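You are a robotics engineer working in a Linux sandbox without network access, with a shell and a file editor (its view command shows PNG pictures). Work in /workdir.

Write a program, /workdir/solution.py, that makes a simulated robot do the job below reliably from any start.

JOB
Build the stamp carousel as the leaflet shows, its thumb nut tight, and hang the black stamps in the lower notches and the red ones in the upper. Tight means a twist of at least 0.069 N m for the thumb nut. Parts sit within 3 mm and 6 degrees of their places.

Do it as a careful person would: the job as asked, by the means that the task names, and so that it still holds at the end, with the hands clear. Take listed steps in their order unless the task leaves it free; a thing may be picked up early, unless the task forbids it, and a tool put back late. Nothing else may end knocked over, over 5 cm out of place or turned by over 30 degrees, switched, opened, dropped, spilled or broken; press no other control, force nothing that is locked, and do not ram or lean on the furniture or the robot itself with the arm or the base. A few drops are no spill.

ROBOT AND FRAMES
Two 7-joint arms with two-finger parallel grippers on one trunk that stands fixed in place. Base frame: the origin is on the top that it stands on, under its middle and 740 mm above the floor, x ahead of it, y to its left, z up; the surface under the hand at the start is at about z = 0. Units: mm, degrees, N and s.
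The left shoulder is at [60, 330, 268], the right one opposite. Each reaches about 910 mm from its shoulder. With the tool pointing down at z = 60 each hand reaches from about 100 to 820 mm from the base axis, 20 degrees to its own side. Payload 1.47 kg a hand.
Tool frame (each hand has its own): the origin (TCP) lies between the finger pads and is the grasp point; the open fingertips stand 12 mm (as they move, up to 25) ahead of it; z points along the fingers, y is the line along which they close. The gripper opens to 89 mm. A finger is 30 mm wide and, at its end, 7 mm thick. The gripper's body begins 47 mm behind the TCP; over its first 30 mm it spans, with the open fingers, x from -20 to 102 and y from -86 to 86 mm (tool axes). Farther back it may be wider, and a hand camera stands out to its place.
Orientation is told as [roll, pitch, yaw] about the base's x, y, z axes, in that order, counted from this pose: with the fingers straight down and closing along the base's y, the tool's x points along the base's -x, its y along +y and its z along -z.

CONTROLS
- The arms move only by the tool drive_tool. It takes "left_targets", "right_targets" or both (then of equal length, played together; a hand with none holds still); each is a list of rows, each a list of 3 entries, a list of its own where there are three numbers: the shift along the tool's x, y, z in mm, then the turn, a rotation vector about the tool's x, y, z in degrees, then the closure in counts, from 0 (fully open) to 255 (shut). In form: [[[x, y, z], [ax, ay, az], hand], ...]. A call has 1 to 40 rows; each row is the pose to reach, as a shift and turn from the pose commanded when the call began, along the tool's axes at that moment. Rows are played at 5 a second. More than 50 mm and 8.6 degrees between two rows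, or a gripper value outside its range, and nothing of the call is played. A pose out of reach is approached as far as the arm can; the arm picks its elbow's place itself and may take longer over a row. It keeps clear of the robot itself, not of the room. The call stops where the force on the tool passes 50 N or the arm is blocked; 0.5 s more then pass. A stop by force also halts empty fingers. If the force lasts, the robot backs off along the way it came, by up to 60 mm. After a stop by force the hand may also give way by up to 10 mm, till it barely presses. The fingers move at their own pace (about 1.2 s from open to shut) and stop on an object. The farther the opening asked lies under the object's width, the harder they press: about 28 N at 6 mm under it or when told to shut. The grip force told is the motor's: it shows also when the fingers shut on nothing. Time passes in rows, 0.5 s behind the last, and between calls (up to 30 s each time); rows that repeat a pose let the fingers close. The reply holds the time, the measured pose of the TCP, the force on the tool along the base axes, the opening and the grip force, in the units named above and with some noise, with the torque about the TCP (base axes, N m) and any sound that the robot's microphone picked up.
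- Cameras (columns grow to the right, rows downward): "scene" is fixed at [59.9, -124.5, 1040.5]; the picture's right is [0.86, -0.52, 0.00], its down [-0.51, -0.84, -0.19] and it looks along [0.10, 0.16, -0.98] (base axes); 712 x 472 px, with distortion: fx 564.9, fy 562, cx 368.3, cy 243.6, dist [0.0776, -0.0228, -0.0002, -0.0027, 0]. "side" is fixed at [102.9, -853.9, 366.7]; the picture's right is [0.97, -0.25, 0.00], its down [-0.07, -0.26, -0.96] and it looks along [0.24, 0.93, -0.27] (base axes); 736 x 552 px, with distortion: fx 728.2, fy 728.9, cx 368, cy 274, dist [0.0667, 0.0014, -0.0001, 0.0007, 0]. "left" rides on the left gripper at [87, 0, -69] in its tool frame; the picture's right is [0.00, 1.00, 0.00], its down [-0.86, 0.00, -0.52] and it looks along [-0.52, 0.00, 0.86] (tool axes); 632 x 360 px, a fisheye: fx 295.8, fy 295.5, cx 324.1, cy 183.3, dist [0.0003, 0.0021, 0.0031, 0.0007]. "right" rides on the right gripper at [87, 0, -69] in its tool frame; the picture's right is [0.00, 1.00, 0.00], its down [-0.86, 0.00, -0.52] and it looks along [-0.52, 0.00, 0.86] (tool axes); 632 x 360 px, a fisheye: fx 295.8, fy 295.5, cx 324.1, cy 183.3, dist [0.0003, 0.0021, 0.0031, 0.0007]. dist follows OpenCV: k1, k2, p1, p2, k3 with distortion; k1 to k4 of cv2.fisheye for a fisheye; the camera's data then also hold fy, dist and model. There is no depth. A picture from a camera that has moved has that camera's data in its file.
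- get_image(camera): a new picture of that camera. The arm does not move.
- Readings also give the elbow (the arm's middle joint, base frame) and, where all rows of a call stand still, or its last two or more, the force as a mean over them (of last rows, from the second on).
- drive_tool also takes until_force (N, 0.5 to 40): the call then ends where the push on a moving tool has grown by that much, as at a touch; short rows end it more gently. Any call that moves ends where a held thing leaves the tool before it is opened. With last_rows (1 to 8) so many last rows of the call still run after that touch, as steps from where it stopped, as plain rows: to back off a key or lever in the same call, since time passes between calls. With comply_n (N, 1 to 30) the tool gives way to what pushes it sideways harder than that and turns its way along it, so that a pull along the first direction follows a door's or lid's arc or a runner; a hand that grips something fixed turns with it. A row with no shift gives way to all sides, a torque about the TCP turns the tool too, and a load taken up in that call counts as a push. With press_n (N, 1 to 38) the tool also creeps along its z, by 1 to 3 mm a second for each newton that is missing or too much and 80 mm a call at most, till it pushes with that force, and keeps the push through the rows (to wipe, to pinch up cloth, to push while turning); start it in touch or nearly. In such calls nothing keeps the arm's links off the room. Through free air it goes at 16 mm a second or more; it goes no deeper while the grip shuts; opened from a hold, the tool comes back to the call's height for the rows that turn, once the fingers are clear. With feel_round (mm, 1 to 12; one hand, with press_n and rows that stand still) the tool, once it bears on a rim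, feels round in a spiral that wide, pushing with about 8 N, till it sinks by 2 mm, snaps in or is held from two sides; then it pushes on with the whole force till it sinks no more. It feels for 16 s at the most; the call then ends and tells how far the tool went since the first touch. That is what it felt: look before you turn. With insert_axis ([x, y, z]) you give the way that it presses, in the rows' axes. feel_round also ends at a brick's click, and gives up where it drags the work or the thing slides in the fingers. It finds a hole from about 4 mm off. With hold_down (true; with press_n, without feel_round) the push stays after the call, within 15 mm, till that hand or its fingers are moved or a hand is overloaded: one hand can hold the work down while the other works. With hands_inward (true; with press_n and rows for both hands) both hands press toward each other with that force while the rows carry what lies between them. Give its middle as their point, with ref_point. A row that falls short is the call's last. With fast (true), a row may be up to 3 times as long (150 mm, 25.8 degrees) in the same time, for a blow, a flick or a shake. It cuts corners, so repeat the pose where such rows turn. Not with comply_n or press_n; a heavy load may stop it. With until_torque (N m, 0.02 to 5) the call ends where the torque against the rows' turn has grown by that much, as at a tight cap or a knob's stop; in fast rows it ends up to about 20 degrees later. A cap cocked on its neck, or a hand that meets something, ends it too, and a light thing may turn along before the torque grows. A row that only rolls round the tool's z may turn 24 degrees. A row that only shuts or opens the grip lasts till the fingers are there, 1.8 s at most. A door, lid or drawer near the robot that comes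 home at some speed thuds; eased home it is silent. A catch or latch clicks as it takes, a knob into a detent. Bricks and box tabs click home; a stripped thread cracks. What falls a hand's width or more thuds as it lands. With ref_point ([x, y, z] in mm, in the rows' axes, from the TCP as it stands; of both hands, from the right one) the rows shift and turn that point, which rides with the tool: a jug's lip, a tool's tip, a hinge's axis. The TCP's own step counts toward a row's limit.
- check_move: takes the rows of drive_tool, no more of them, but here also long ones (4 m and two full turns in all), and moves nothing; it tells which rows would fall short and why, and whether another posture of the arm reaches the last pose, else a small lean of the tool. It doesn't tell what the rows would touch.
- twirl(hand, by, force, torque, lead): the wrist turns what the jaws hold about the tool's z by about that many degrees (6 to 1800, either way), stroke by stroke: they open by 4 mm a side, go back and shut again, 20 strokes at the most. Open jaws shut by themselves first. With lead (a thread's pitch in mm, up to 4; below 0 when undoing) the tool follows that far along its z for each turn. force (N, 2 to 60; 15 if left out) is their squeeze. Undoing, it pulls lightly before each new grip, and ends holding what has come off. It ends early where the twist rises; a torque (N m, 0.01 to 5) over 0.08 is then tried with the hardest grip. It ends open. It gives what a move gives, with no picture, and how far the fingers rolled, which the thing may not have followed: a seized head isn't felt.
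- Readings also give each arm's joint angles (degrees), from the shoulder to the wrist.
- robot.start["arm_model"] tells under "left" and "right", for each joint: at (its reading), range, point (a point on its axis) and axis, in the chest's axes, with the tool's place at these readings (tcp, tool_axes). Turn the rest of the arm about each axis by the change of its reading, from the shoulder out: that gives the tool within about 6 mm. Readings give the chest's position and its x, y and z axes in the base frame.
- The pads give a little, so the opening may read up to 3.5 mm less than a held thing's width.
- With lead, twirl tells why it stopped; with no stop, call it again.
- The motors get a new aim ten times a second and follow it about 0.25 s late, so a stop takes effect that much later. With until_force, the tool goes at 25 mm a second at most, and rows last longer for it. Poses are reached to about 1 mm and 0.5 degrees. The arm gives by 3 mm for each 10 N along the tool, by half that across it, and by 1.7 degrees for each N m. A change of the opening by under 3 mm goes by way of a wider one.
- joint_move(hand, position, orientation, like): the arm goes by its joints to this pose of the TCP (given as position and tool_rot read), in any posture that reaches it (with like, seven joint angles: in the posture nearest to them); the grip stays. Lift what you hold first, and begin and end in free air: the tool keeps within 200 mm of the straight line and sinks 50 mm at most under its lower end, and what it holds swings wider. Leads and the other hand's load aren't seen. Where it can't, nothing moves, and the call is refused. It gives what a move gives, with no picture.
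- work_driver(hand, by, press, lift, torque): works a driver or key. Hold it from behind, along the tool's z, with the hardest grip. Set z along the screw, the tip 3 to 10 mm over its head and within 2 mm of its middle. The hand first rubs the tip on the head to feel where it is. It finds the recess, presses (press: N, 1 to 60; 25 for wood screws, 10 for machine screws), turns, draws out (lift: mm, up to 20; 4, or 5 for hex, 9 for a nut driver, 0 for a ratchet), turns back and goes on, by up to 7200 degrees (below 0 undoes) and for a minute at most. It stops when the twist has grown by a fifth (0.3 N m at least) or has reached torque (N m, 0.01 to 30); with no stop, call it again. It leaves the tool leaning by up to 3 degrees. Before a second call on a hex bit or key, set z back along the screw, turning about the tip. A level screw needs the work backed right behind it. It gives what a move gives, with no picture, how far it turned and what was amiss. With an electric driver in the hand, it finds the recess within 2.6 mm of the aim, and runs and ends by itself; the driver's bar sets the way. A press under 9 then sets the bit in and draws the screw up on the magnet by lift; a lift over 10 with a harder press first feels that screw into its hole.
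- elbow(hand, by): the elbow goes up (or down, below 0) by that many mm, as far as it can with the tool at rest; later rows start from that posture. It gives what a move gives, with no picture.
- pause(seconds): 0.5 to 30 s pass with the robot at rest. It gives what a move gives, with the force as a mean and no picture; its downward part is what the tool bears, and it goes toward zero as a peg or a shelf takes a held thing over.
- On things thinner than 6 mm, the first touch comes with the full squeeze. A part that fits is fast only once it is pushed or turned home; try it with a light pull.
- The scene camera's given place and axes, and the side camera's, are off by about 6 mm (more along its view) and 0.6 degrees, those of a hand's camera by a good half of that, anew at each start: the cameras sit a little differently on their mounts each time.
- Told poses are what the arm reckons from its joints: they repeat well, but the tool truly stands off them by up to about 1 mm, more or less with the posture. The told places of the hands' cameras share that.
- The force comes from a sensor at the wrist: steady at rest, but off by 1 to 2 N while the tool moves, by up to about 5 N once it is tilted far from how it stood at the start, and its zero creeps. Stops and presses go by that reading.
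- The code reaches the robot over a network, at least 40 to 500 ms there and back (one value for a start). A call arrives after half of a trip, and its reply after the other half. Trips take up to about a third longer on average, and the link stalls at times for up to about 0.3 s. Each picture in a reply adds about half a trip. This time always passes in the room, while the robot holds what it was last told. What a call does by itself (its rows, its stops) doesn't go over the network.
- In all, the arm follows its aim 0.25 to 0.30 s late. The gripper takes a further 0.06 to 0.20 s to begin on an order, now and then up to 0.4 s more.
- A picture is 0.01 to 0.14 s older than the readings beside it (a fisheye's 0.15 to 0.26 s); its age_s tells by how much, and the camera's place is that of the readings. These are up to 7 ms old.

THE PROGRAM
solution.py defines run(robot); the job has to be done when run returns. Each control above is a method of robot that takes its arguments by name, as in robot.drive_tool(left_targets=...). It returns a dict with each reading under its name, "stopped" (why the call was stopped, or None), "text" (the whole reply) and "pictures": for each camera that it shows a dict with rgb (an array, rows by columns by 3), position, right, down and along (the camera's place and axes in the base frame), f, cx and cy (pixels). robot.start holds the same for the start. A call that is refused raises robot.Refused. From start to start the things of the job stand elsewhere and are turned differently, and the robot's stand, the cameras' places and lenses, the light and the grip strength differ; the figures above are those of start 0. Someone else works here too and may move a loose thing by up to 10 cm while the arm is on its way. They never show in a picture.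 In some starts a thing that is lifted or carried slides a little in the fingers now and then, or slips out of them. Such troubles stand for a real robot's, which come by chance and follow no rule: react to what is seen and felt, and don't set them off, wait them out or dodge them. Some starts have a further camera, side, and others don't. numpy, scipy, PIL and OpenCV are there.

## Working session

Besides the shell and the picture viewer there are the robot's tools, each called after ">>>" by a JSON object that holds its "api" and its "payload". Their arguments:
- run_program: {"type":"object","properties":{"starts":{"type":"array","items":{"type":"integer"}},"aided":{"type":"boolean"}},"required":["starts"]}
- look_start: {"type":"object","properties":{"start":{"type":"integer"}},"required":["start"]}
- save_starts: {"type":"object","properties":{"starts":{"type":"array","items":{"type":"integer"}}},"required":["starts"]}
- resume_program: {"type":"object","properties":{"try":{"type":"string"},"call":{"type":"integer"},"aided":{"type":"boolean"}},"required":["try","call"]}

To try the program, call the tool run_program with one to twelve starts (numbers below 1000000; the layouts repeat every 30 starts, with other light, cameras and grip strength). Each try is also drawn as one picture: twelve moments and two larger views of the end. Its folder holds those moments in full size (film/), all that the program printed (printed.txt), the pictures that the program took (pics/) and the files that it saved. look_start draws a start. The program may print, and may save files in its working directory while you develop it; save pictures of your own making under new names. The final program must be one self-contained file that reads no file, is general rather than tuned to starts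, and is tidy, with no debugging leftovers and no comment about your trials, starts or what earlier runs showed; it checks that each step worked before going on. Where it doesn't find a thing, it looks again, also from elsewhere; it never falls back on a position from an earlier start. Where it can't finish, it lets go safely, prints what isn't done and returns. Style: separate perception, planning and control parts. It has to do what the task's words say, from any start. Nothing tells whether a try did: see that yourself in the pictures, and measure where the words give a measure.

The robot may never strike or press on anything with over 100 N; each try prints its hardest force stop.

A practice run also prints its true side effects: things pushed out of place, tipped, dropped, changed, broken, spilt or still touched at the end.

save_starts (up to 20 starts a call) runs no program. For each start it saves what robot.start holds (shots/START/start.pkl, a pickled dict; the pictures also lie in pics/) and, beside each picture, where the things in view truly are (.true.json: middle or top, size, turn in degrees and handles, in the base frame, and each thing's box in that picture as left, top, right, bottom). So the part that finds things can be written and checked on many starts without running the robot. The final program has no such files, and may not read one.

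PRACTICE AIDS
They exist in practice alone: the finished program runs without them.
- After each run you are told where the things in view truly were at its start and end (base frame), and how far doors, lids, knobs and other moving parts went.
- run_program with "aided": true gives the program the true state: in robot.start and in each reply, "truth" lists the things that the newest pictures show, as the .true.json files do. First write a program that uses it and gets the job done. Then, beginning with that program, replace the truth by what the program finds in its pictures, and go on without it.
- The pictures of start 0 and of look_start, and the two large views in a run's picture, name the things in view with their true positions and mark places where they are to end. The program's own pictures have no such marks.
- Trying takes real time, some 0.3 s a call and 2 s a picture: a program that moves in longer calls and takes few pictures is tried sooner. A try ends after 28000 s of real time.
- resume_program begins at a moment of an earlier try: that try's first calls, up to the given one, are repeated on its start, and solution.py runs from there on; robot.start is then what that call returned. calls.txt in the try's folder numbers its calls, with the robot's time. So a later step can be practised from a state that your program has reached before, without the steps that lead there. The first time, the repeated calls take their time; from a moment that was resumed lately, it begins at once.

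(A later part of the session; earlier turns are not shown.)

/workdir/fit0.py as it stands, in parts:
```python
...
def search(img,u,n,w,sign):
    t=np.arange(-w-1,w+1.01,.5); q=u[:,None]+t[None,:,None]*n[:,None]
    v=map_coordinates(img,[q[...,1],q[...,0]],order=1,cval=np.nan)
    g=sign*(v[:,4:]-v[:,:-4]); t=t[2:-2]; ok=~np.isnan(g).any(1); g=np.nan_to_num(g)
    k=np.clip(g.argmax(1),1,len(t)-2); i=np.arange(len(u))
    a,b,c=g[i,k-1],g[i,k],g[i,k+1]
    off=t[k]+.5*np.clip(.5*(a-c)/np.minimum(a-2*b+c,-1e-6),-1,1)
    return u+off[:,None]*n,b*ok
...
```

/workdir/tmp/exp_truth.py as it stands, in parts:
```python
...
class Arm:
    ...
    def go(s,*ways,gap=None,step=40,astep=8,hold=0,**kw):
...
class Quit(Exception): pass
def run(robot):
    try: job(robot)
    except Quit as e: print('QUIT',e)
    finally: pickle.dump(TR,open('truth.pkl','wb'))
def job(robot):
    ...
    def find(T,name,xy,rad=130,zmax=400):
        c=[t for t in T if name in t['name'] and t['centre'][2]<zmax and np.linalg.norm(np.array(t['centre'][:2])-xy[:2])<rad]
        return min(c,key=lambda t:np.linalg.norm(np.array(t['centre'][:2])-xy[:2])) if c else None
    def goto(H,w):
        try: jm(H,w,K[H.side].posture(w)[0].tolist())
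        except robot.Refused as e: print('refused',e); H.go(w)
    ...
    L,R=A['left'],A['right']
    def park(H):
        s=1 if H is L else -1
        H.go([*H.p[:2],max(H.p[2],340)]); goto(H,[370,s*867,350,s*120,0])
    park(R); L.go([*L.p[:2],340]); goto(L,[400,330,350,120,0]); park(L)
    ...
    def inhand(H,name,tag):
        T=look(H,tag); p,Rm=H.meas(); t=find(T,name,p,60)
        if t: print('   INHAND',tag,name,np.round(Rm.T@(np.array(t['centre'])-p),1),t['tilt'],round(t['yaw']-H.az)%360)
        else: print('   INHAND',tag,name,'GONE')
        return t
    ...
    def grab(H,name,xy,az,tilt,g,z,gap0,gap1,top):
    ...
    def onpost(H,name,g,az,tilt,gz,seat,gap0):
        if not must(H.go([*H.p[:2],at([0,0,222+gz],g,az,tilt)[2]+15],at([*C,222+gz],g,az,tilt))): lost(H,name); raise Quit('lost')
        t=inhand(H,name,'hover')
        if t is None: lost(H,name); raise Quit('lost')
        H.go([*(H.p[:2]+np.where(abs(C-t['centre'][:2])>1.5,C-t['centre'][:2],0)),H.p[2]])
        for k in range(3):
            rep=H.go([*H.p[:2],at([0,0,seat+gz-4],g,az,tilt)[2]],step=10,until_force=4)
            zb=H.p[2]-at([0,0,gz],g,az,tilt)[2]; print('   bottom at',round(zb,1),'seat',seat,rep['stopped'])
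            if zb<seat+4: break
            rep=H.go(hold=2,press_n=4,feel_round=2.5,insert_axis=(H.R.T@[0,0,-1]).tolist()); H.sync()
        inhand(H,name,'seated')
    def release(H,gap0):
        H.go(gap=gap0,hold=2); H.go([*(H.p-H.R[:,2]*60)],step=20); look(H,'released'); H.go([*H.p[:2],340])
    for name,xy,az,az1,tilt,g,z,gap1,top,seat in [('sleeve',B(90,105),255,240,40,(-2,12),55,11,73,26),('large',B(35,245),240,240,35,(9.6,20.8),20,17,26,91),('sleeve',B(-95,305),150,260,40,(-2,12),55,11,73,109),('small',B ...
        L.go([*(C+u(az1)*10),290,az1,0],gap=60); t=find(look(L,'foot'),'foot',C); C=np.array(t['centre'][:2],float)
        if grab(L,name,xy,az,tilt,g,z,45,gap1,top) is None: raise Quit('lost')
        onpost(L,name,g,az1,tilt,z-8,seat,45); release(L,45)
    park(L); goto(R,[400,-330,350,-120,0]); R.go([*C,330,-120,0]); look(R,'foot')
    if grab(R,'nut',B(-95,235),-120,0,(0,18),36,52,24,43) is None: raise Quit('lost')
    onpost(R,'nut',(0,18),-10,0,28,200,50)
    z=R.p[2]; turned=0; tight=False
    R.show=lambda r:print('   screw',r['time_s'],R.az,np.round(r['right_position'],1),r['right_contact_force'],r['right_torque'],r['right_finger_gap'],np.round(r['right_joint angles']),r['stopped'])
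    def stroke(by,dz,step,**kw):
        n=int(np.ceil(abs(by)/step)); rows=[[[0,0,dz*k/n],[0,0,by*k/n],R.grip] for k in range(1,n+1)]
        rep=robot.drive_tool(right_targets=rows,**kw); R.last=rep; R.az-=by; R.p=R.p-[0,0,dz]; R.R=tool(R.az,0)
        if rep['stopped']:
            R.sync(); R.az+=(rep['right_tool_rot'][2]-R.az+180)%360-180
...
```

>>> {"api": "run_program", "payload": {"starts": [0], "aided": true}}

```text
start 0: the program ran to its end; ended at 100 s after 346 calls; force stops 0; side effects: none; picture: runs/021_start0/film.png
truly, at the start (base frame, mm): carousel foot middle [271.0, -16.0, 107.0], turned -87.0 degrees; spacer sleeve middle [356.0, 93.0, 41.0], turned -87.0 degrees; large notched disc middle [294.0, 230.0, 17.0], turned -87.0 degrees; black rubber stamp middle [202.0, -145.0, 41.0], turned -87.0 degrees; black rubber stamp middle [208.0, -264.0, 41.0], turned -87.0 degrees; black rubber stamp middle [280.0, -201.0, 41.0], turned -87.0 degrees; black rubber stamp middle [285.0, -321.0, 41.0], turned -87.0 degrees; black rubber stamp middle [352.0, -137.0, 41.0], turned -87.0 degrees; black rubber stamp middle [357.0, -257.0, 41.0], turned -87.0 degrees; spacer sleeve middle [161.0, 284.0, 41.0], turned -87.0 degrees; small notched disc middle [195.0, 110.0, 17.0], turned -87.0 degrees; red rubber stamp middle [205.0, -205.0, 41.0], turned -87.0 degrees; red rubber stamp middle [210.0, -324.0, 41.0], turned -87.0 degrees; red rubber stamp middle [277.0, -141.0, 41.0], turned -87.0 degrees; red rubber stamp middle [282.0, -261.0, 41.0], turned -87.0 degrees; thumb nut middle [165.0, 214.0, 26.0], turned -87.0 degrees
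truly, at the end (base frame, mm): carousel foot middle [271.0, -16.0, 107.0], turned -87.0 degrees; spacer sleeve middle [356.0, 93.0, 41.0], turned -87.0 degrees; large notched disc middle [294.0, 230.0, 17.0], turned -87.0 degrees; black rubber stamp middle [202.0, -145.0, 41.0], turned -87.0 degrees; black rubber stamp middle [208.0, -264.0, 41.0], turned -87.0 degrees; black rubber stamp middle [280.0, -201.0, 41.0], turned -87.0 degrees; black rubber stamp middle [285.0, -321.0, 41.0], turned -87.0 degrees; black rubber stamp middle [352.0, -137.0, 41.0], turned -87.0 degrees; black rubber stamp middle [357.0, -257.0, 41.0], turned -87.0 degrees; spacer sleeve middle [161.0, 284.0, 41.0], turned -87.0 degrees; small notched disc middle [195.0, 110.0, 17.0], turned -87.0 degrees; red rubber stamp middle [205.0, -205.0, 41.0], turned -87.0 degrees; red rubber stamp middle [210.0, -324.0, 41.0], turned -87.0 degrees; red rubber stamp middle [277.0, -141.0, 41.0], turned -87.0 degrees; red rubber stamp middle [282.0, -261.0, 41.0], turned -87.0 degrees; thumb nut middle [165.0, 214.0, 26.0], turned -87.0 degrees
[-90.  36.  -1.  46.   1.  98. -90.]
-240  ...O..OO ...O..OO
-210  ...O..OO ...O..OO
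-180  OO.O..OO O..O..OO
-150  OOOO..OO OOOO..OO
-120  ...OO.OO O.OOO.OO
-90  OO.OO.OO OO.OOOOO
-60  OOOOO.OO OOOOOOOO
-30  OOOOO.OO OOOOO.OO
0  OO.OO.OO OO.OO.OO
30  OOOO..OO OOOOO.OO
[-116.    9.   -4.   81.    1.   90.  -60.]
-240  ...O..OO ......O.
-210  ...O..OO ......O.
-180  ......OO ......O.
-150  ...O..OO ...O..OO
-120  ...O..OO O..O..OO
-90  O..O..OO O..O..OO
-60  OO.OO.OO OOOOO.OO
-30  O..OO.OO OOOOO.OO
0  ...O..OO ...O..OO
30  ...O..OO O..O..OO
```

```bash
cd /workdir
python3 - <<'E'
s=open('tmp/exp_truth.py').read()
s=s.replace("goto(H,[370,s*867,350,s*120,0])","goto(H,[370,s*867,350,s*120,0]); (goto(H,[-200,780,380,240,0]) if s>0 and far else 0)").replace("def park(H):","def park(H,far=0):")
s=s.replace("park(L); goto(R,[400,-330,350,-120,0]); R.go([*C,330,-120,0])","park(L,1); goto(R,[400,-330,350,-120,0]); R.go([*C,330,-120,0])")
s=s.replace("grab(R,'nut',B(-95,235),-120,0","grab(R,'nut',B(-95,235),-215,0")
s=s.replace("    try: job(robot)","    import sys; sys.stdout=open('log.txt','w',buffering=1)\n    try: job(robot)")
s=s.replace("t=find(T,name,p,60)","t=find([t for t in T if abs(t['centre'][2]-p[2])<70],name,p,60)")
s=s.replace("print('   INHAND',tag,name,np.round(Rm.T@(np.array(t['centre'])-p),1),t['tilt'],round(t['yaw']-H.az)%360)","print('   INHAND',tag,name,np.round(Rm.T@(np.array(t['centre'])-p),1),t['tilt'],round(t['yaw']-H.az)%360,H.last[H.side+'_finger_gap'])")
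s=s.replace("if zb<seat+4: break","if zb<seat+9: break")
open('solution.py','w').write(s); open('tmp/exp_truth.py','w').write(s)
E
```

```text
(no output)
```

>>> {"api": "run_program", "payload": {"starts": [1,5,6,7,8,9,10,11,12,13,22,29], "aided": true}}

```text
start 1: the program ran to its end; ended at 552 s after 349 calls; force stops 0; side effects: none; picture: runs/022_start1/film.png
truly, at the start (base frame, mm): carousel foot middle [298.0, -14.0, 107.0], turned -91.0 degrees; spacer sleeve middle [389.0, 90.0, 41.0], turned -91.0 degrees; large notched disc middle [336.0, 231.0, 17.0], turned -91.0 degrees; black rubber stamp middle [221.0, -138.0, 41.0], turned -91.0 degrees; black rubber stamp middle [219.0, -258.0, 41.0], turned -91.0 degrees; black rubber stamp middle [295.0, -199.0, 41.0], turned -91.0 degrees; black rubber stamp middle [293.0, -319.0, 41.0], turned -91.0 degrees; black rubber stamp middle [371.0, -140.0, 41.0], turned -91.0 degrees; black rubber stamp middle [369.0, -260.0, 41.0], turned -91.0 degrees; spacer sleeve middle [207.0, 293.0, 41.0], turned -91.0 degrees; small notched disc middle [229.0, 117.0, 17.0], turned -91.0 degrees; red rubber stamp middle [220.0, -198.0, 41.0], turned -91.0 degrees; red rubber stamp middle [218.0, -318.0, 41.0], turned -91.0 degrees; red rubber stamp middle [296.0, -139.0, 41.0], turned -91.0 degrees; red rubber stamp middle [294.0, -259.0, 41.0], turned -91.0 degrees; thumb nut middle [206.0, 223.0, 26.0], turned -91.0 degrees
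truly, at the end (base frame, mm): carousel foot middle [298.0, -14.0, 107.0], turned -91.0 degrees; spacer sleeve middle [297.0, -14.0, 59.0], turned -97.0 degrees; large notched disc middle [298.0, -13.0, 100.0], turned -96.0 degrees; black rubber stamp middle [235.0, -40.0, 82.0], turned 112.0 degrees; black rubber stamp middle [305.0, 54.0, 82.0], turned -37.0 degrees; black rubber stamp middle [243.0, 27.0, 82.0], turned 20.0 degrees; black rubber stamp middle [290.0, -81.0, 82.0], turned 140.0 degrees; black rubber stamp middle [353.0, -53.0, 82.0], turned -97.0 degrees; black rubber stamp middle [360.0, 14.0, 82.0], turned -97.0 degrees; spacer sleeve middle [298.0, -13.0, 142.0], turned 12.0 degrees; small notched disc middle [298.0, -14.0, 183.0], turned -91.0 degrees; red rubber stamp middle [335.0, -15.0, 165.0], turned -92.0 degrees; red rubber stamp middle [261.0, -13.0, 165.0], turned 58.0 degrees; red rubber stamp middle [298.0, -51.0, 165.0], turned -124.0 degrees; red rubber stamp middle [299.0, 23.0, 165.0], turned -32.0 degrees; thumb nut middle [298.0, -14.0, 217.0], turned -103.0 degrees

start 5: the program ran to its end; ended at 616 s after 374 calls; force stops 0; side effects: none; picture: runs/022_start5/film.png
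truly, at the start (base frame, mm): carousel foot middle [287.0, -15.0, 107.0], turned -90.0 degrees; spacer sleeve middle [377.0, 90.0, 41.0], turned -90.0 degrees; large notched disc middle [322.0, 230.0, 17.0], turned -90.0 degrees; black rubber stamp middle [212.0, -140.0, 41.0], turned -90.0 degrees; black rubber stamp middle [212.0, -260.0, 41.0], turned -90.0 degrees; black rubber stamp middle [287.0, -200.0, 41.0], turned -90.0 degrees; black rubber stamp middle [287.0, -320.0, 41.0], turned -90.0 degrees; black rubber stamp middle [362.0, -140.0, 41.0], turned -90.0 degrees; black rubber stamp middle [362.0, -260.0, 41.0], turned -90.0 degrees; spacer sleeve middle [192.0, 290.0, 41.0], turned -90.0 degrees; small notched disc middle [217.0, 115.0, 17.0], turned -90.0 degrees; red rubber stamp middle [212.0, -200.0, 41.0], turned -90.0 degrees; red rubber stamp middle [212.0, -320.0, 41.0], turned -90.0 degrees; red rubber stamp middle [287.0, -140.0, 41.0], turned -90.0 degrees; red rubber stamp middle [287.0, -260.0, 41.0], turned -90.0 degrees; thumb nut middle [192.0, 220.0, 26.0], turned -90.0 degrees
truly, at the end (base frame, mm): carousel foot middle [287.0, -16.0, 107.0], turned -91.0 degrees; spacer sleeve middle [286.0, -16.0, 59.0], turned -98.0 degrees; large notched disc middle [286.0, -16.0, 100.0], turned -92.0 degrees; black rubber stamp middle [227.0, -48.0, 82.0], turned 118.0 degrees; black rubber stamp middle [289.0, 51.0, 82.0], turned -32.0 degrees; black rubber stamp middle [229.0, 19.0, 82.0], turned 28.0 degrees; black rubber stamp middle [284.0, -84.0, 82.0], turned 147.0 degrees; black rubber stamp middle [425.0, -116.0, 19.0], turned -57.0 degrees; black rubber stamp middle [346.0, 16.0, 82.0], turned -94.0 degrees; spacer sleeve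 middle [286.0, -16.0, 142.0], turned 12.0 degrees; small notched disc middle [287.0, -16.0, 183.0], turned -91.0 degrees; red rubber stamp middle [324.0, -17.0, 165.0], turned -100.0 degrees; red rubber stamp middle [250.0, -15.0, 165.0], turned 59.0 degrees; red rubber stamp middle [286.0, -53.0, 165.0], turned -121.0 degrees; red rubber stamp middle [288.0, 21.0, 165.0], turned -32.0 degrees; thumb nut middle [287.0, -16.0, 211.0], turned -96.0 degrees

start 6: the program ran to its end; ended at 576 s after 386 calls; force stops 0; side effects: none; picture: runs/022_start6/film.png
truly, at the start (base frame, mm): carousel foot middle [297.0, -15.0, 107.0], turned -90.0 degrees; spacer sleeve middle [388.0, 89.0, 41.0], turned -90.0 degrees; large notched disc middle [334.0, 229.0, 17.0], turned -90.0 degrees; black rubber stamp middle [222.0, -140.0, 41.0], turned -90.0 degrees; black rubber stamp middle [221.0, -260.0, 41.0], turned -90.0 degrees; black rubber stamp middle [297.0, -200.0, 41.0], turned -90.0 degrees; black rubber stamp middle [296.0, -320.0, 41.0], turned -90.0 degrees; black rubber stamp middle [372.0, -141.0, 41.0], turned -90.0 degrees; black rubber stamp middle [371.0, -261.0, 41.0], turned -90.0 degrees; spacer sleeve middle [204.0, 290.0, 41.0], turned -90.0 degrees; small notched disc middle [228.0, 115.0, 17.0], turned -90.0 degrees; red rubber stamp middle [222.0, -200.0, 41.0], turned -90.0 degrees; red rubber stamp middle [221.0, -320.0, 41.0], turned -90.0 degrees; red rubber stamp middle [297.0, -140.0, 41.0], turned -90.0 degrees; red rubber stamp middle [296.0, -260.0, 41.0], turned -90.0 degrees; thumb nut middle [203.0, 220.0, 26.0], turned -90.0 degrees
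truly, at the end (base frame, mm): carousel foot middle [297.0, -15.0, 107.0], turned -91.0 degrees; spacer sleeve middle [296.0, -15.0, 58.0], turned -99.0 degrees; large notched disc middle [297.0, -16.0, 100.0], turned -92.0 degrees; black rubber stamp middle [237.0, -46.0, 82.0], turned 118.0 degrees; black rubber stamp middle [299.0, 53.0, 82.0], turned -32.0 degrees; black rubber stamp middle [240.0, 21.0, 82.0], turned 28.0 degrees; black rubber stamp middle [294.0, -84.0, 82.0], turned 144.0 degrees; black rubber stamp middle [355.0, -51.0, 82.0], turned -92.0 degrees; black rubber stamp middle [357.0, 17.0, 82.0], turned -92.0 degrees; spacer sleeve middle [297.0, -15.0, 141.0], turned 10.0 degrees; small notched disc middle [297.0, -15.0, 183.0], turned -91.0 degrees; red rubber stamp middle [333.0, -15.0, 165.0], turned -92.0 degrees; red rubber stamp middle [260.0, -14.0, 165.0], turned 59.0 degrees; red rubber stamp middle [296.0, -51.0, 165.0], turned -122.0 degrees; red rubber stamp middle [297.0, 22.0, 165.0], turned -31.0 degrees; thumb nut middle [297.0, -15.0, 209.0], turned 26.0 degrees

start 7: the program ran to its end; ended at 601 s after 386 calls; force stops 0; side effects: none; picture: runs/022_start7/film.png
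truly, at the start (base frame, mm): carousel foot middle [315.0, -19.0, 107.0], turned -90.0 degrees; spacer sleeve middle [405.0, 86.0, 41.0], turned -90.0 degrees; large notched disc middle [351.0, 226.0, 17.0], turned -90.0 degrees; black rubber stamp middle [239.0, -143.0, 41.0], turned -90.0 degrees; black rubber stamp middle [239.0, -263.0, 41.0], turned -90.0 degrees; black rubber stamp middle [314.0, -204.0, 41.0], turned -90.0 degrees; black rubber stamp middle [314.0, -324.0, 41.0], turned -90.0 degrees; black rubber stamp middle [389.0, -144.0, 41.0], turned -90.0 degrees; black rubber stamp middle [389.0, -264.0, 41.0], turned -90.0 degrees; spacer sleeve middle [221.0, 287.0, 41.0], turned -90.0 degrees; small notched disc middle [245.0, 111.0, 17.0], turned -90.0 degrees; red rubber stamp middle [239.0, -203.0, 41.0], turned -90.0 degrees; red rubber stamp middle [239.0, -323.0, 41.0], turned -90.0 degrees; red rubber stamp middle [314.0, -144.0, 41.0], turned -90.0 degrees; red rubber stamp middle [314.0, -264.0, 41.0], turned -90.0 degrees; thumb nut middle [221.0, 217.0, 26.0], turned -90.0 degrees
truly, at the end (base frame, mm): carousel foot middle [315.0, -19.0, 107.0], turned -91.0 degrees; spacer sleeve middle [315.0, -19.0, 58.0], turned -98.0 degrees; large notched disc middle [315.0, -19.0, 100.0], turned -97.0 degrees; black rubber stamp middle [253.0, -45.0, 82.0], turned 113.0 degrees; black rubber stamp middle [324.0, 48.0, 82.0], turned -37.0 degrees; black rubber stamp middle [261.0, 22.0, 82.0], turned 23.0 degrees; black rubber stamp middle [307.0, -87.0, 82.0], turned 142.0 degrees; black rubber stamp middle [370.0, -60.0, 82.0], turned -97.0 degrees; black rubber stamp middle [378.0, 7.0, 82.0], turned -98.0 degrees; spacer sleeve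 middle [315.0, -19.0, 141.0], turned 12.0 degrees; small notched disc middle [316.0, -19.0, 183.0], turned -91.0 degrees; red rubber stamp middle [352.0, -19.0, 165.0], turned -92.0 degrees; red rubber stamp middle [279.0, -17.0, 165.0], turned 59.0 degrees; red rubber stamp middle [315.0, -56.0, 165.0], turned -121.0 degrees; red rubber stamp middle [315.0, 18.0, 165.0], turned -31.0 degrees; thumb nut middle [315.0, -19.0, 209.0], turned -99.0 degrees

start 8: the program ran to its end; ended at 635 s after 386 calls; force stops 0; side effects: none; picture: runs/022_start8/film.png
truly, at the start (base frame, mm): carousel foot middle [285.0, -17.0, 107.0], turned -88.0 degrees; spacer sleeve middle [371.0, 91.0, 41.0], turned -88.0 degrees; large notched disc middle [311.0, 229.0, 17.0], turned -88.0 degrees; black rubber stamp middle [214.0, -145.0, 41.0], turned -88.0 degrees; black rubber stamp middle [219.0, -265.0, 41.0], turned -88.0 degrees; black rubber stamp middle [292.0, -202.0, 41.0], turned -88.0 degrees; black rubber stamp middle [296.0, -322.0, 41.0], turned -88.0 degrees; black rubber stamp middle [364.0, -139.0, 41.0], turned -88.0 degrees; black rubber stamp middle [369.0, -259.0, 41.0], turned -88.0 degrees; spacer sleeve middle [178.0, 284.0, 41.0], turned -88.0 degrees; small notched disc middle [210.0, 110.0, 17.0], turned -88.0 degrees; red rubber stamp middle [217.0, -205.0, 41.0], turned -88.0 degrees; red rubber stamp middle [221.0, -325.0, 41.0], turned -88.0 degrees; red rubber stamp middle [289.0, -142.0, 41.0], turned -88.0 degrees; red rubber stamp middle [294.0, -262.0, 41.0], turned -88.0 degrees; thumb nut middle [181.0, 214.0, 26.0], turned -88.0 degrees
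truly, at the end (base frame, mm): carousel foot middle [285.0, -16.0, 107.0], turned -89.0 degrees; spacer sleeve middle [284.0, -16.0, 58.0], turned -98.0 degrees; large notched disc middle [285.0, -16.0, 100.0], turned -89.0 degrees; black rubber stamp middle [227.0, -50.0, 82.0], turned 123.0 degrees; black rubber stamp middle [284.0, 52.0, 82.0], turned -27.0 degrees; black rubber stamp middle [226.0, 17.0, 82.0], turned 31.0 degrees; black rubber stamp middle [286.0, -84.0, 82.0], turned 153.0 degrees; black rubber stamp middle [345.0, -49.0, 82.0], turned -87.0 degrees; black rubber stamp middle [345.0, 20.0, 82.0], turned -89.0 degrees; spacer sleeve middle [285.0, -16.0, 141.0], turned 20.0 degrees; small notched disc middle [285.0, -16.0, 183.0], turned -89.0 degrees; red rubber stamp middle [322.0, -14.0, 165.0], turned -87.0 degrees; red rubber stamp middle [248.0, -16.0, 165.0], turned 63.0 degrees; red rubber stamp middle [286.0, -53.0, 165.0], turned -117.0 degrees; red rubber stamp middle [284.0, 21.0, 165.0], turned -27.0 degrees; thumb nut middle [285.0, -16.0, 209.0], turned 26.0 degrees

start 9: the program ran to its end; ended at 604 s after 380 calls; force stops 0; side effects: none; picture: runs/022_start9/film.png
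truly, at the start (base frame, mm): carousel foot middle [318.0, -11.0, 107.0], turned -88.0 degrees; spacer sleeve middle [404.0, 97.0, 41.0], turned -88.0 degrees; large notched disc middle [345.0, 235.0, 17.0], turned -88.0 degrees; black rubber stamp middle [247.0, -138.0, 41.0], turned -88.0 degrees; black rubber stamp middle [251.0, -258.0, 41.0], turned -88.0 degrees; black rubber stamp middle [324.0, -196.0, 41.0], turned -88.0 degrees; black rubber stamp middle [328.0, -316.0, 41.0], turned -88.0 degrees; black rubber stamp middle [397.0, -133.0, 41.0], turned -88.0 degrees; black rubber stamp middle [401.0, -253.0, 41.0], turned -88.0 degrees; spacer sleeve middle [213.0, 291.0, 41.0], turned -88.0 degrees; small notched disc middle [244.0, 117.0, 17.0], turned -88.0 degrees; red rubber stamp middle [249.0, -198.0, 41.0], turned -88.0 degrees; red rubber stamp middle [253.0, -318.0, 41.0], turned -88.0 degrees; red rubber stamp middle [322.0, -136.0, 41.0], turned -88.0 degrees; red rubber stamp middle [326.0, -256.0, 41.0], turned -88.0 degrees; thumb nut middle [215.0, 221.0, 26.0], turned -88.0 degrees
truly, at the end (base frame, mm): carousel foot middle [318.0, -11.0, 107.0], turned -88.0 degrees; spacer sleeve middle [318.0, -11.0, 58.0], turned -97.0 degrees; large notched disc middle [318.0, -11.0, 100.0], turned -89.0 degrees; black rubber stamp middle [260.0, -46.0, 82.0], turned 123.0 degrees; black rubber stamp middle [317.0, 56.0, 82.0], turned -27.0 degrees; black rubber stamp middle [259.0, 22.0, 82.0], turned 33.0 degrees; black rubber stamp middle [319.0, -79.0, 82.0], turned 153.0 degrees; black rubber stamp middle [377.0, -44.0, 82.0], turned -87.0 degrees; black rubber stamp middle [376.0, 24.0, 82.0], turned -87.0 degrees; spacer sleeve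 middle [319.0, -11.0, 141.0], turned 20.0 degrees; small notched disc middle [319.0, -11.0, 183.0], turned -88.0 degrees; red rubber stamp middle [355.0, -10.0, 165.0], turned -86.0 degrees; red rubber stamp middle [282.0, -12.0, 165.0], turned 64.0 degrees; red rubber stamp middle [319.0, -48.0, 165.0], turned -116.0 degrees; red rubber stamp middle [317.0, 26.0, 165.0], turned -26.0 degrees; thumb nut middle [318.0, -11.0, 209.0], turned -93.0 degrees

start 10: the program ran to its end; ended at 634 s after 391 calls; force stops 0; side effects: none; picture: runs/022_start10/film.png
truly, at the start (base frame, mm): carousel foot middle [290.0, -18.0, 107.0], turned -89.0 degrees; spacer sleeve middle [377.0, 89.0, 41.0], turned -89.0 degrees; large notched disc middle [318.0, 228.0, 17.0], turned -89.0 degrees; black rubber stamp middle [218.0, -145.0, 41.0], turned -89.0 degrees; black rubber stamp middle [221.0, -265.0, 41.0], turned -89.0 degrees; black rubber stamp middle [294.0, -203.0, 41.0], turned -89.0 degrees; black rubber stamp middle [297.0, -323.0, 41.0], turned -89.0 degrees; black rubber stamp middle [368.0, -141.0, 41.0], turned -89.0 degrees; black rubber stamp middle [371.0, -261.0, 41.0], turned -89.0 degrees; spacer sleeve middle [187.0, 285.0, 41.0], turned -89.0 degrees; small notched disc middle [216.0, 110.0, 17.0], turned -89.0 degrees; red rubber stamp middle [219.0, -205.0, 41.0], turned -89.0 degrees; red rubber stamp middle [222.0, -325.0, 41.0], turned -89.0 degrees; red rubber stamp middle [293.0, -143.0, 41.0], turned -89.0 degrees; red rubber stamp middle [296.0, -263.0, 41.0], turned -89.0 degrees; thumb nut middle [189.0, 215.0, 26.0], turned -89.0 degrees
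truly, at the end (base frame, mm): carousel foot middle [290.0, -18.0, 107.0], turned -89.0 degrees; spacer sleeve middle [290.0, -18.0, 58.0], turned -98.0 degrees; large notched disc middle [291.0, -18.0, 100.0], turned -90.0 degrees; black rubber stamp middle [232.0, -52.0, 82.0], turned 121.0 degrees; black rubber stamp middle [290.0, 50.0, 82.0], turned -29.0 degrees; black rubber stamp middle [232.0, 16.0, 82.0], turned 31.0 degrees; black rubber stamp middle [291.0, -86.0, 82.0], turned 151.0 degrees; black rubber stamp middle [349.0, -52.0, 82.0], turned -89.0 degrees; black rubber stamp middle [349.0, 16.0, 82.0], turned -89.0 degrees; spacer sleeve middle [290.0, -18.0, 141.0], turned 20.0 degrees; small notched disc middle [291.0, -18.0, 183.0], turned -89.0 degrees; red rubber stamp middle [327.0, -18.0, 165.0], turned -88.0 degrees; red rubber stamp middle [254.0, -19.0, 165.0], turned 62.0 degrees; red rubber stamp middle [291.0, -55.0, 165.0], turned -119.0 degrees; red rubber stamp middle [290.0, 19.0, 165.0], turned -28.0 degrees; thumb nut middle [290.0, -18.0, 209.0], turned 32.0 degrees

start 11: the program ran to its end; ended at 550 s after 371 calls; force stops 0; side effects: none; picture: runs/022_start11/film.png
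truly, at the start (base frame, mm): carousel foot middle [300.0, -15.0, 107.0], turned -90.0 degrees; spacer sleeve middle [390.0, 90.0, 41.0], turned -90.0 degrees; large notched disc middle [335.0, 230.0, 17.0], turned -90.0 degrees; black rubber stamp middle [225.0, -140.0, 41.0], turned -90.0 degrees; black rubber stamp middle [225.0, -260.0, 41.0], turned -90.0 degrees; black rubber stamp middle [300.0, -200.0, 41.0], turned -90.0 degrees; black rubber stamp middle [300.0, -320.0, 41.0], turned -90.0 degrees; black rubber stamp middle [375.0, -140.0, 41.0], turned -90.0 degrees; black rubber stamp middle [375.0, -260.0, 41.0], turned -90.0 degrees; spacer sleeve middle [205.0, 290.0, 41.0], turned -90.0 degrees; small notched disc middle [230.0, 115.0, 17.0], turned -90.0 degrees; red rubber stamp middle [225.0, -200.0, 41.0], turned -90.0 degrees; red rubber stamp middle [225.0, -320.0, 41.0], turned -90.0 degrees; red rubber stamp middle [300.0, -140.0, 41.0], turned -90.0 degrees; red rubber stamp middle [300.0, -260.0, 41.0], turned -90.0 degrees; thumb nut middle [205.0, 220.0, 26.0], turned -90.0 degrees
truly, at the end (base frame, mm): carousel foot middle [300.0, -15.0, 107.0], turned -90.0 degrees; spacer sleeve middle [300.0, -15.0, 59.0], turned -98.0 degrees; large notched disc middle [300.0, -15.0, 100.0], turned -90.0 degrees; black rubber stamp middle [255.0, -114.0, 41.0], turned -85.0 degrees; black rubber stamp middle [300.0, 53.0, 82.0], turned -31.0 degrees; black rubber stamp middle [241.0, 19.0, 82.0], turned 29.0 degrees; black rubber stamp middle [299.0, -83.0, 82.0], turned 147.0 degrees; black rubber stamp middle [358.0, -49.0, 82.0], turned -91.0 degrees; black rubber stamp middle [359.0, 19.0, 82.0], turned -94.0 degrees; spacer sleeve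 middle [300.0, -15.0, 142.0], turned 14.0 degrees; small notched disc middle [300.0, -15.0, 183.0], turned -90.0 degrees; red rubber stamp middle [337.0, -16.0, 165.0], turned -91.0 degrees; red rubber stamp middle [263.0, -15.0, 165.0], turned 60.0 degrees; red rubber stamp middle [300.0, -52.0, 165.0], turned -120.0 degrees; red rubber stamp middle [301.0, 21.0, 165.0], turned -31.0 degrees; thumb nut middle [300.0, -15.0, 213.0], turned -108.0 degrees

start 12: the program ran to its end; ended at 644 s after 416 calls; force stops 0; side effects: none; picture: runs/022_start12/film.png
truly, at the start (base frame, mm): carousel foot middle [300.0, -15.0, 107.0], turned -90.0 degrees; spacer sleeve middle [390.0, 90.0, 41.0], turned -90.0 degrees; large notched disc middle [335.0, 230.0, 17.0], turned -90.0 degrees; black rubber stamp middle [225.0, -140.0, 41.0], turned -90.0 degrees; black rubber stamp middle [225.0, -260.0, 41.0], turned -90.0 degrees; black rubber stamp middle [300.0, -200.0, 41.0], turned -90.0 degrees; black rubber stamp middle [300.0, -320.0, 41.0], turned -90.0 degrees; black rubber stamp middle [375.0, -140.0, 41.0], turned -90.0 degrees; black rubber stamp middle [375.0, -260.0, 41.0], turned -90.0 degrees; spacer sleeve middle [205.0, 290.0, 41.0], turned -90.0 degrees; small notched disc middle [230.0, 115.0, 17.0], turned -90.0 degrees; red rubber stamp middle [225.0, -200.0, 41.0], turned -90.0 degrees; red rubber stamp middle [225.0, -320.0, 41.0], turned -90.0 degrees; red rubber stamp middle [300.0, -140.0, 41.0], turned -90.0 degrees; red rubber stamp middle [300.0, -260.0, 41.0], turned -90.0 degrees; thumb nut middle [205.0, 220.0, 26.0], turned -90.0 degrees
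truly, at the end (base frame, mm): carousel foot middle [300.0, -15.0, 107.0], turned -90.0 degrees; spacer sleeve middle [301.0, -15.0, 59.0], turned -97.0 degrees; large notched disc middle [300.0, -15.0, 100.0], turned -91.0 degrees; black rubber stamp middle [241.0, -48.0, 82.0], turned 120.0 degrees; black rubber stamp middle [301.0, 53.0, 82.0], turned -31.0 degrees; black rubber stamp middle [242.0, 19.0, 82.0], turned 30.0 degrees; black rubber stamp middle [299.0, -83.0, 82.0], turned 149.0 degrees; black rubber stamp middle [359.0, -49.0, 82.0], turned -90.0 degrees; black rubber stamp middle [359.0, 19.0, 82.0], turned -91.0 degrees; spacer sleeve middle [300.0, -15.0, 142.0], turned 15.0 degrees; small notched disc middle [301.0, -15.0, 183.0], turned -91.0 degrees; red rubber stamp middle [337.0, -16.0, 165.0], turned -91.0 degrees; red rubber stamp middle [264.0, -14.0, 165.0], turned 60.0 degrees; red rubber stamp middle [300.0, -52.0, 165.0], turned -122.0 degrees; red rubber stamp middle [301.0, 22.0, 165.0], turned -32.0 degrees; thumb nut middle [313.0, -100.0, 26.0], turned 84.0 degrees

start 13: the program ran to its end; ended at 599 s after 375 calls; force stops 0; side effects: none; picture: runs/022_start13/film.png
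truly, at the start (base frame, mm): carousel foot middle [280.0, -21.0, 107.0], turned -88.0 degrees; spacer sleeve middle [367.0, 86.0, 41.0], turned -88.0 degrees; large notched disc middle [308.0, 225.0, 17.0], turned -88.0 degrees; black rubber stamp middle [209.0, -149.0, 41.0], turned -88.0 degrees; black rubber stamp middle [213.0, -269.0, 41.0], turned -88.0 degrees; black rubber stamp middle [286.0, -206.0, 41.0], turned -88.0 degrees; black rubber stamp middle [289.0, -326.0, 41.0], turned -88.0 degrees; black rubber stamp middle [359.0, -144.0, 41.0], turned -88.0 degrees; black rubber stamp middle [362.0, -264.0, 41.0], turned -88.0 degrees; spacer sleeve middle [176.0, 281.0, 41.0], turned -88.0 degrees; small notched disc middle [206.0, 106.0, 17.0], turned -88.0 degrees; red rubber stamp middle [211.0, -209.0, 41.0], turned -88.0 degrees; red rubber stamp middle [214.0, -328.0, 41.0], turned -88.0 degrees; red rubber stamp middle [284.0, -146.0, 41.0], turned -88.0 degrees; red rubber stamp middle [287.0, -266.0, 41.0], turned -88.0 degrees; thumb nut middle [178.0, 211.0, 26.0], turned -88.0 degrees
truly, at the end (base frame, mm): carousel foot middle [281.0, -21.0, 107.0], turned -89.0 degrees; spacer sleeve middle [281.0, -20.0, 59.0], turned -98.0 degrees; large notched disc middle [281.0, -20.0, 100.0], turned -89.0 degrees; black rubber stamp middle [223.0, -56.0, 82.0], turned 123.0 degrees; black rubber stamp middle [279.0, 48.0, 82.0], turned -27.0 degrees; black rubber stamp middle [221.0, 13.0, 82.0], turned 33.0 degrees; black rubber stamp middle [283.0, -88.0, 82.0], turned 152.0 degrees; black rubber stamp middle [340.0, -52.0, 82.0], turned -87.0 degrees; black rubber stamp middle [338.0, 16.0, 82.0], turned -90.0 degrees; spacer sleeve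 middle [281.0, -20.0, 142.0], turned 21.0 degrees; small notched disc middle [281.0, -20.0, 183.0], turned -89.0 degrees; red rubber stamp middle [319.0, -21.0, 165.0], turned -86.0 degrees; red rubber stamp middle [244.0, -21.0, 165.0], turned 62.0 degrees; red rubber stamp middle [283.0, -58.0, 165.0], turned -120.0 degrees; red rubber stamp middle [307.0, -5.0, 130.0], turned -44.0 degrees; thumb nut middle [281.0, -21.0, 212.0], turned 140.0 degrees

start 22: the program ran to its end; ended at 627 s after 395 calls; force stops 0; side effects: none; picture: runs/022_start22/film.png
truly, at the start (base frame, mm): carousel foot middle [279.0, -15.0, 107.0], turned -91.0 degrees; spacer sleeve middle [370.0, 89.0, 41.0], turned -91.0 degrees; large notched disc middle [316.0, 230.0, 17.0], turned -91.0 degrees; black rubber stamp middle [202.0, -139.0, 41.0], turned -91.0 degrees; black rubber stamp middle [201.0, -259.0, 41.0], turned -91.0 degrees; black rubber stamp middle [277.0, -200.0, 41.0], turned -91.0 degrees; black rubber stamp middle [276.0, -320.0, 41.0], turned -91.0 degrees; black rubber stamp middle [352.0, -140.0, 41.0], turned -91.0 degrees; black rubber stamp middle [351.0, -260.0, 41.0], turned -91.0 degrees; spacer sleeve middle [187.0, 291.0, 41.0], turned -91.0 degrees; small notched disc middle [210.0, 116.0, 17.0], turned -91.0 degrees; red rubber stamp middle [202.0, -199.0, 41.0], turned -91.0 degrees; red rubber stamp middle [201.0, -319.0, 41.0], turned -91.0 degrees; red rubber stamp middle [277.0, -140.0, 41.0], turned -91.0 degrees; red rubber stamp middle [276.0, -260.0, 41.0], turned -91.0 degrees; thumb nut middle [186.0, 221.0, 26.0], turned -91.0 degrees
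truly, at the end (base frame, mm): carousel foot middle [283.0, -18.0, 107.0], turned -93.0 degrees; spacer sleeve middle [284.0, -18.0, 59.0], turned -107.0 degrees; large notched disc middle [283.0, -19.0, 100.0], turned -94.0 degrees; black rubber stamp middle [222.0, -48.0, 82.0], turned 116.0 degrees; black rubber stamp middle [288.0, 50.0, 82.0], turned -35.0 degrees; black rubber stamp middle [226.0, 19.0, 82.0], turned 25.0 degrees; black rubber stamp middle [278.0, -87.0, 82.0], turned 145.0 degrees; black rubber stamp middle [340.0, -57.0, 82.0], turned -94.0 degrees; black rubber stamp middle [349.0, 14.0, 82.0], turned -98.0 degrees; spacer sleeve middle [286.0, 136.0, 16.0], turned -23.0 degrees; small notched disc middle [283.0, -18.0, 118.0], turned -94.0 degrees; red rubber stamp middle [319.0, -18.0, 146.0], turned -104.0 degrees; red rubber stamp middle [247.0, -17.0, 146.0], turned 51.0 degrees; red rubber stamp middle [281.0, -52.0, 146.0], turned -127.0 degrees; red rubber stamp middle [284.0, 17.0, 146.0], turned -36.0 degrees; thumb nut middle [283.0, -18.0, 210.0], turned 112.0 degrees

start 29: the program crashed; ended at 550 s after 356 calls; force stops 0; side effects: none; picture: runs/022_start29/film.png
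truly, at the start (base frame, mm): carousel foot middle [282.0, -21.0, 107.0], turned -91.0 degrees; spacer sleeve middle [374.0, 82.0, 41.0], turned -91.0 degrees; large notched disc middle [323.0, 223.0, 17.0], turned -91.0 degrees; black rubber stamp middle [204.0, -144.0, 41.0], turned -91.0 degrees; black rubber stamp middle [201.0, -264.0, 41.0], turned -91.0 degrees; black rubber stamp middle [277.0, -206.0, 41.0], turned -91.0 degrees; black rubber stamp middle [274.0, -326.0, 41.0], turned -91.0 degrees; black rubber stamp middle [354.0, -147.0, 41.0], turned -91.0 degrees; black rubber stamp middle [351.0, -267.0, 41.0], turned -91.0 degrees; spacer sleeve middle [194.0, 287.0, 41.0], turned -91.0 degrees; small notched disc middle [215.0, 111.0, 17.0], turned -91.0 degrees; red rubber stamp middle [202.0, -204.0, 41.0], turned -91.0 degrees; red rubber stamp middle [199.0, -324.0, 41.0], turned -91.0 degrees; red rubber stamp middle [279.0, -146.0, 41.0], turned -91.0 degrees; red rubber stamp middle [276.0, -266.0, 41.0], turned -91.0 degrees; thumb nut middle [192.0, 217.0, 26.0], turned -91.0 degrees
truly, at the end (base frame, mm): carousel foot middle [282.0, -21.0, 107.0], turned -92.0 degrees; spacer sleeve middle [283.0, -21.0, 59.0], turned -97.0 degrees; large notched disc middle [282.0, -21.0, 100.0], turned -97.0 degrees; black rubber stamp middle [220.0, -47.0, 82.0], turned 111.0 degrees; black rubber stamp middle [290.0, 47.0, 82.0], turned -38.0 degrees; black rubber stamp middle [228.0, 20.0, 82.0], turned 16.0 degrees; black rubber stamp middle [274.0, -88.0, 82.0], turned 142.0 degrees; black rubber stamp middle [337.0, -62.0, 82.0], turned -97.0 degrees; black rubber stamp middle [345.0, 6.0, 82.0], turned -100.0 degrees; spacer sleeve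 middle [282.0, -21.0, 142.0], turned 12.0 degrees; small notched disc middle [281.0, -21.0, 183.0], turned -93.0 degrees; red rubber stamp middle [318.0, -23.0, 165.0], turned -96.0 degrees; red rubber stamp middle [199.0, -231.0, 41.0], turned -48.0 degrees; red rubber stamp middle [279.0, -58.0, 165.0], turned -126.0 degrees; red rubber stamp middle [284.0, 16.0, 165.0], turned -34.0 degrees; thumb nut middle [282.0, -21.0, 215.0], turned 5.0 degrees
Traceback (most recent call last):
  File "solution.py", line 86, in run
    try: job(robot)
         ~~~^^^^^^^
  File "solution.py", line 187, in job
    if not must(rep) or inhand(R,name,'hover') is None: lost(R,name); R.go([*R.p[:2],320],gap=45); continue
                                                                      ~~~~^^^^^^^^^^^^^^^^^^^^^^^
  File "solution.py", line 27, in go
    rep=s.r.drive_tool(**{s.side+'_targets':rows},**kw); s.last=rep
Refused: row 1 steps farther than a row can; nothing moved
```

```bash
cd /workdir
cat > tmp/an.py <<'E'
import re,sys,numpy as np
for s in (1,5,6,7,8,9,10,11,12,13,22,29):
    print('==',s); ref=None; n=0
    L=open(f'runs/022_start{s}/log.txt').read().split('\n')
    for i,l in enumerate(L):
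        m=re.match(r'\s+INHAND (\w+) (\w+) \[(.*)\] (\d+) (\d+) ([\d.]+)',l)
        if m:
            v=np.array(m[3].split(),float); a=(int(m[4]),int(m[5]))
            if m[1]=='closed': ref=(v,a); n+=1
            elif np.linalg.norm(v-ref[0])>2.5 or abs(a[0]-ref[1][0])>2 or abs((a[1]-ref[1][1]+180)%360-180)>3:
                print('  part',n,m[2],m[1],np.round(v-ref[0],1),'tilt',a[0],'dyaw',(a[1]-ref[1][1]+180)%360-180,'gap',m[6]); ref=(v,a)
        elif re.search('MOVED|LOST|GONE|!!!|refused|QUIT|went',l): print('  ',n,l.strip()[:230] if 'LOST' not in l else [x for x in eval(l.strip()[5:]) if x[2]>1 or x[1][2] not in(41,82,165)])
E
python3 tmp/an.py
```

```text
== 1
   2 >> ['the left tool went since the first touch: [-0.3, 1.1, -54.9]']
  part 2 large seated [-0.7 -0.6  0.3] tilt 1 dyaw -5 gap 22.4
  part 8 black in [1.1 0.1 2.8] tilt 0 dyaw -2 gap 23.6
  part 12 black hover [ 1.4 -0.3  3.7] tilt 0 dyaw -2 gap 23.6
== 5
   2 >> ['the left tool went since the first touch: [-0.9, 0.3, -59.4]']
  part 3 sleeve hover [ 1.   0.  -0.5] tilt 0 dyaw -7 gap 16.7
   6 !!! stopped in row 3 (right hand): the held thing left the tool; the commanded pose is now the measured one
   6 [('black rub', [425.0, -116.0, 19.0], 106)]
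  part 7 black hover [1.6 0.1 2. ] tilt 1 dyaw 0 gap 23.9
  part 13 red hover [ 0.   0.9 -0.5] tilt 1 dyaw -9 gap 23.6
== 6
  part 1 sleeve hover [-0.9 -1.1  0.8] tilt 0 dyaw 6 gap 16.7
== 7
  part 2 large lifted [-0.5  0.6  0.3] tilt 1 dyaw -5 gap 22.4
== 8
== 9
== 10
   3 >> ['the left tool went since the first touch: [-0.9, 0.4, -59.9]']
  part 11 red in [ 0.7  0.1 -0.2] tilt 3 dyaw 0 gap 23.5
== 11
  part 1 sleeve hover [ 0.2 -0.2  0. ] tilt 0 dyaw 7 gap 17.2
   6 MOVED (grasp) black {'name': 'black rubber stamp', 'centre': [255.0, -114.0, 41.0], 'size': [36.0, 36.0, 66.0], 'yaw': -85.0, 'tilt': 0, 'foot_top_z': [8.0, 74.0]}
   6 MOVED (look) black {'name': 'black rubber stamp', 'centre': [255.0, -114.0, 41.0], 'size': [36.0, 36.0, 66.0], 'yaw': -85.0, 'tilt': 0, 'foot_top_z': [8.0, 74.0]} 39.698866482558415
   6 !!! stopped in row 2 (right hand): the force on the tool changed by as much as was asked; the commanded pose now lies on the row's line, as far along as the tool got
   6 INHAND closed black GONE
   6 INHAND lifted black GONE
   6 INHAND hover black GONE
   6 []
  part 8 black hover [ 0.6 -0.6  2.4] tilt 0 dyaw -3 gap 23.6
  part 11 black in [0.3 0.2 2.6] tilt 0 dyaw -2 gap 23.6
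== 12
  part 3 sleeve seated [-1.   0.   0.8] tilt 0 dyaw -4 gap 16.8
   4 MOVED (grasp) nut {'name': 'thumb nut', 'centre': [271.0, 178.0, 22.0], 'size': [32.0, 32.0, 35.0], 'yaw': -110.0, 'tilt': 72, 'foot_top_z': [-5.0, 49.0]}
   4 MOVED (look) nut {'name': 'thumb nut', 'centre': [271.0, 178.0, 22.0], 'size': [32.0, 32.0, 35.0], 'yaw': -110.0, 'tilt': 72, 'foot_top_z': [-5.0, 49.0]} 78.23042886243178
== 13
  part 14 red hover [1.1 0.9 1.5] tilt 0 dyaw -4 gap 23.5
== 22
   1 MOVED (grasp) large {'name': 'large notched disc', 'centre': [334.0, 253.0, 17.0], 'size': [165.0, 166.0, 18.0], 'yaw': -90.0, 'tilt': 0, 'foot_top_z': [8.0, 26.0]}
   1 MOVED (look) large {'name': 'large notched disc', 'centre': [334.0, 253.0, 17.0], 'size': [165.0, 166.0, 18.0], 'yaw': -90.0, 'tilt': 0, 'foot_top_z': [8.0, 26.0]} 29.206163733020468
  part 3 sleeve hover [11.6  0.2 15.8] tilt 1 dyaw 1 gap 16.5
   3 >> ['the left tool went since the first touch: [-0.3, 1.8, -1.4]']
   3 >> ['the left tool went since the first touch: [1.3, -1.2, 0.0]']
   3 >> ['the left tool went since the first touch: [-6.6, 6.7, -40.5]', 'stopped in row 3 (left hand): it sank and bears again, or is held from two sides; the commanded pose is now the measured one']
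  part 3 sleeve seated [ 2.1 -0.8 -2.4] tilt 4 dyaw 1 gap 16.8
   4 >> ['the left tool went since the first touch: [-1.0, 0.3, 0.2]', 'stopped in row 3 (left hand): it sank and bears again, or is held from two sides; the commanded pose is now the measured one']
   4 MOVED (look) nut {'name': 'thumb nut', 'centre': [187.0, 221.0, 26.0], 'size': [32.0, 32.0, 35.0], 'yaw': -91.0, 'tilt': 0, 'foot_top_z': [8.0, 43.0]} 6.561769159989783
  part 5 nut hover [ 0.8 -0.3  2.5] tilt 0 dyaw -2 gap 31.3
   5 MOVED (look) black {'name': 'black rubber stamp', 'centre': [353.0, -141.0, 41.0], 'size': [36.0, 36.0, 66.0], 'yaw': -91.0, 'tilt': 0, 'foot_top_z': [8.0, 74.0]} 4.324672089701392
   7 MOVED (look) black {'name': 'black rubber stamp', 'centre': [277.0, -200.0, 41.0], 'size': [36.0, 36.0, 66.0], 'yaw': -91.0, 'tilt': 0, 'foot_top_z': [8.0, 74.0]} 4.063479528414619
  part 9 black in [4.9 0.  4. ] tilt 0 dyaw -2 gap 23.5
   10 MOVED (look) red {'name': 'red rubber stamp', 'centre': [278.0, -140.0, 41.0], 'size': [26.0, 26.0, 66.0], 'yaw': -91.0, 'tilt': 0, 'foot_top_z': [8.0, 74.0]} 4.102412666159114
  part 11 red hover [ 0.7 -0.3  2.6] tilt 0 dyaw -2 gap 23.5
  part 13 red hover [1.3 0.6 2. ] tilt 0 dyaw -10 gap 23.5
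== 29
  part 2 large lifted [-0.2 -0.4  0.2] tilt 0 dyaw -6 gap 22.4
  part 5 nut hover [-1.  -0.1  4.1] tilt 0 dyaw -4 gap 30.8
   7 MOVED (grasp) black {'name': 'black rubber stamp', 'centre': [345.0, -201.0, 41.0], 'size': [36.0, 36.0, 66.0], 'yaw': -97.0, 'tilt': 0, 'foot_top_z': [8.0, 74.0]}
   7 MOVED (look) black {'name': 'black rubber stamp', 'centre': [345.0, -201.0, 41.0], 'size': [36.0, 36.0, 66.0], 'yaw': -97.0, 'tilt': 0, 'foot_top_z': [8.0, 74.0]} 68.18357573492314
   15 !!! stopped in row 17 (right hand): the held thing left the tool; the commanded pose is now the measured one
   15 []
```

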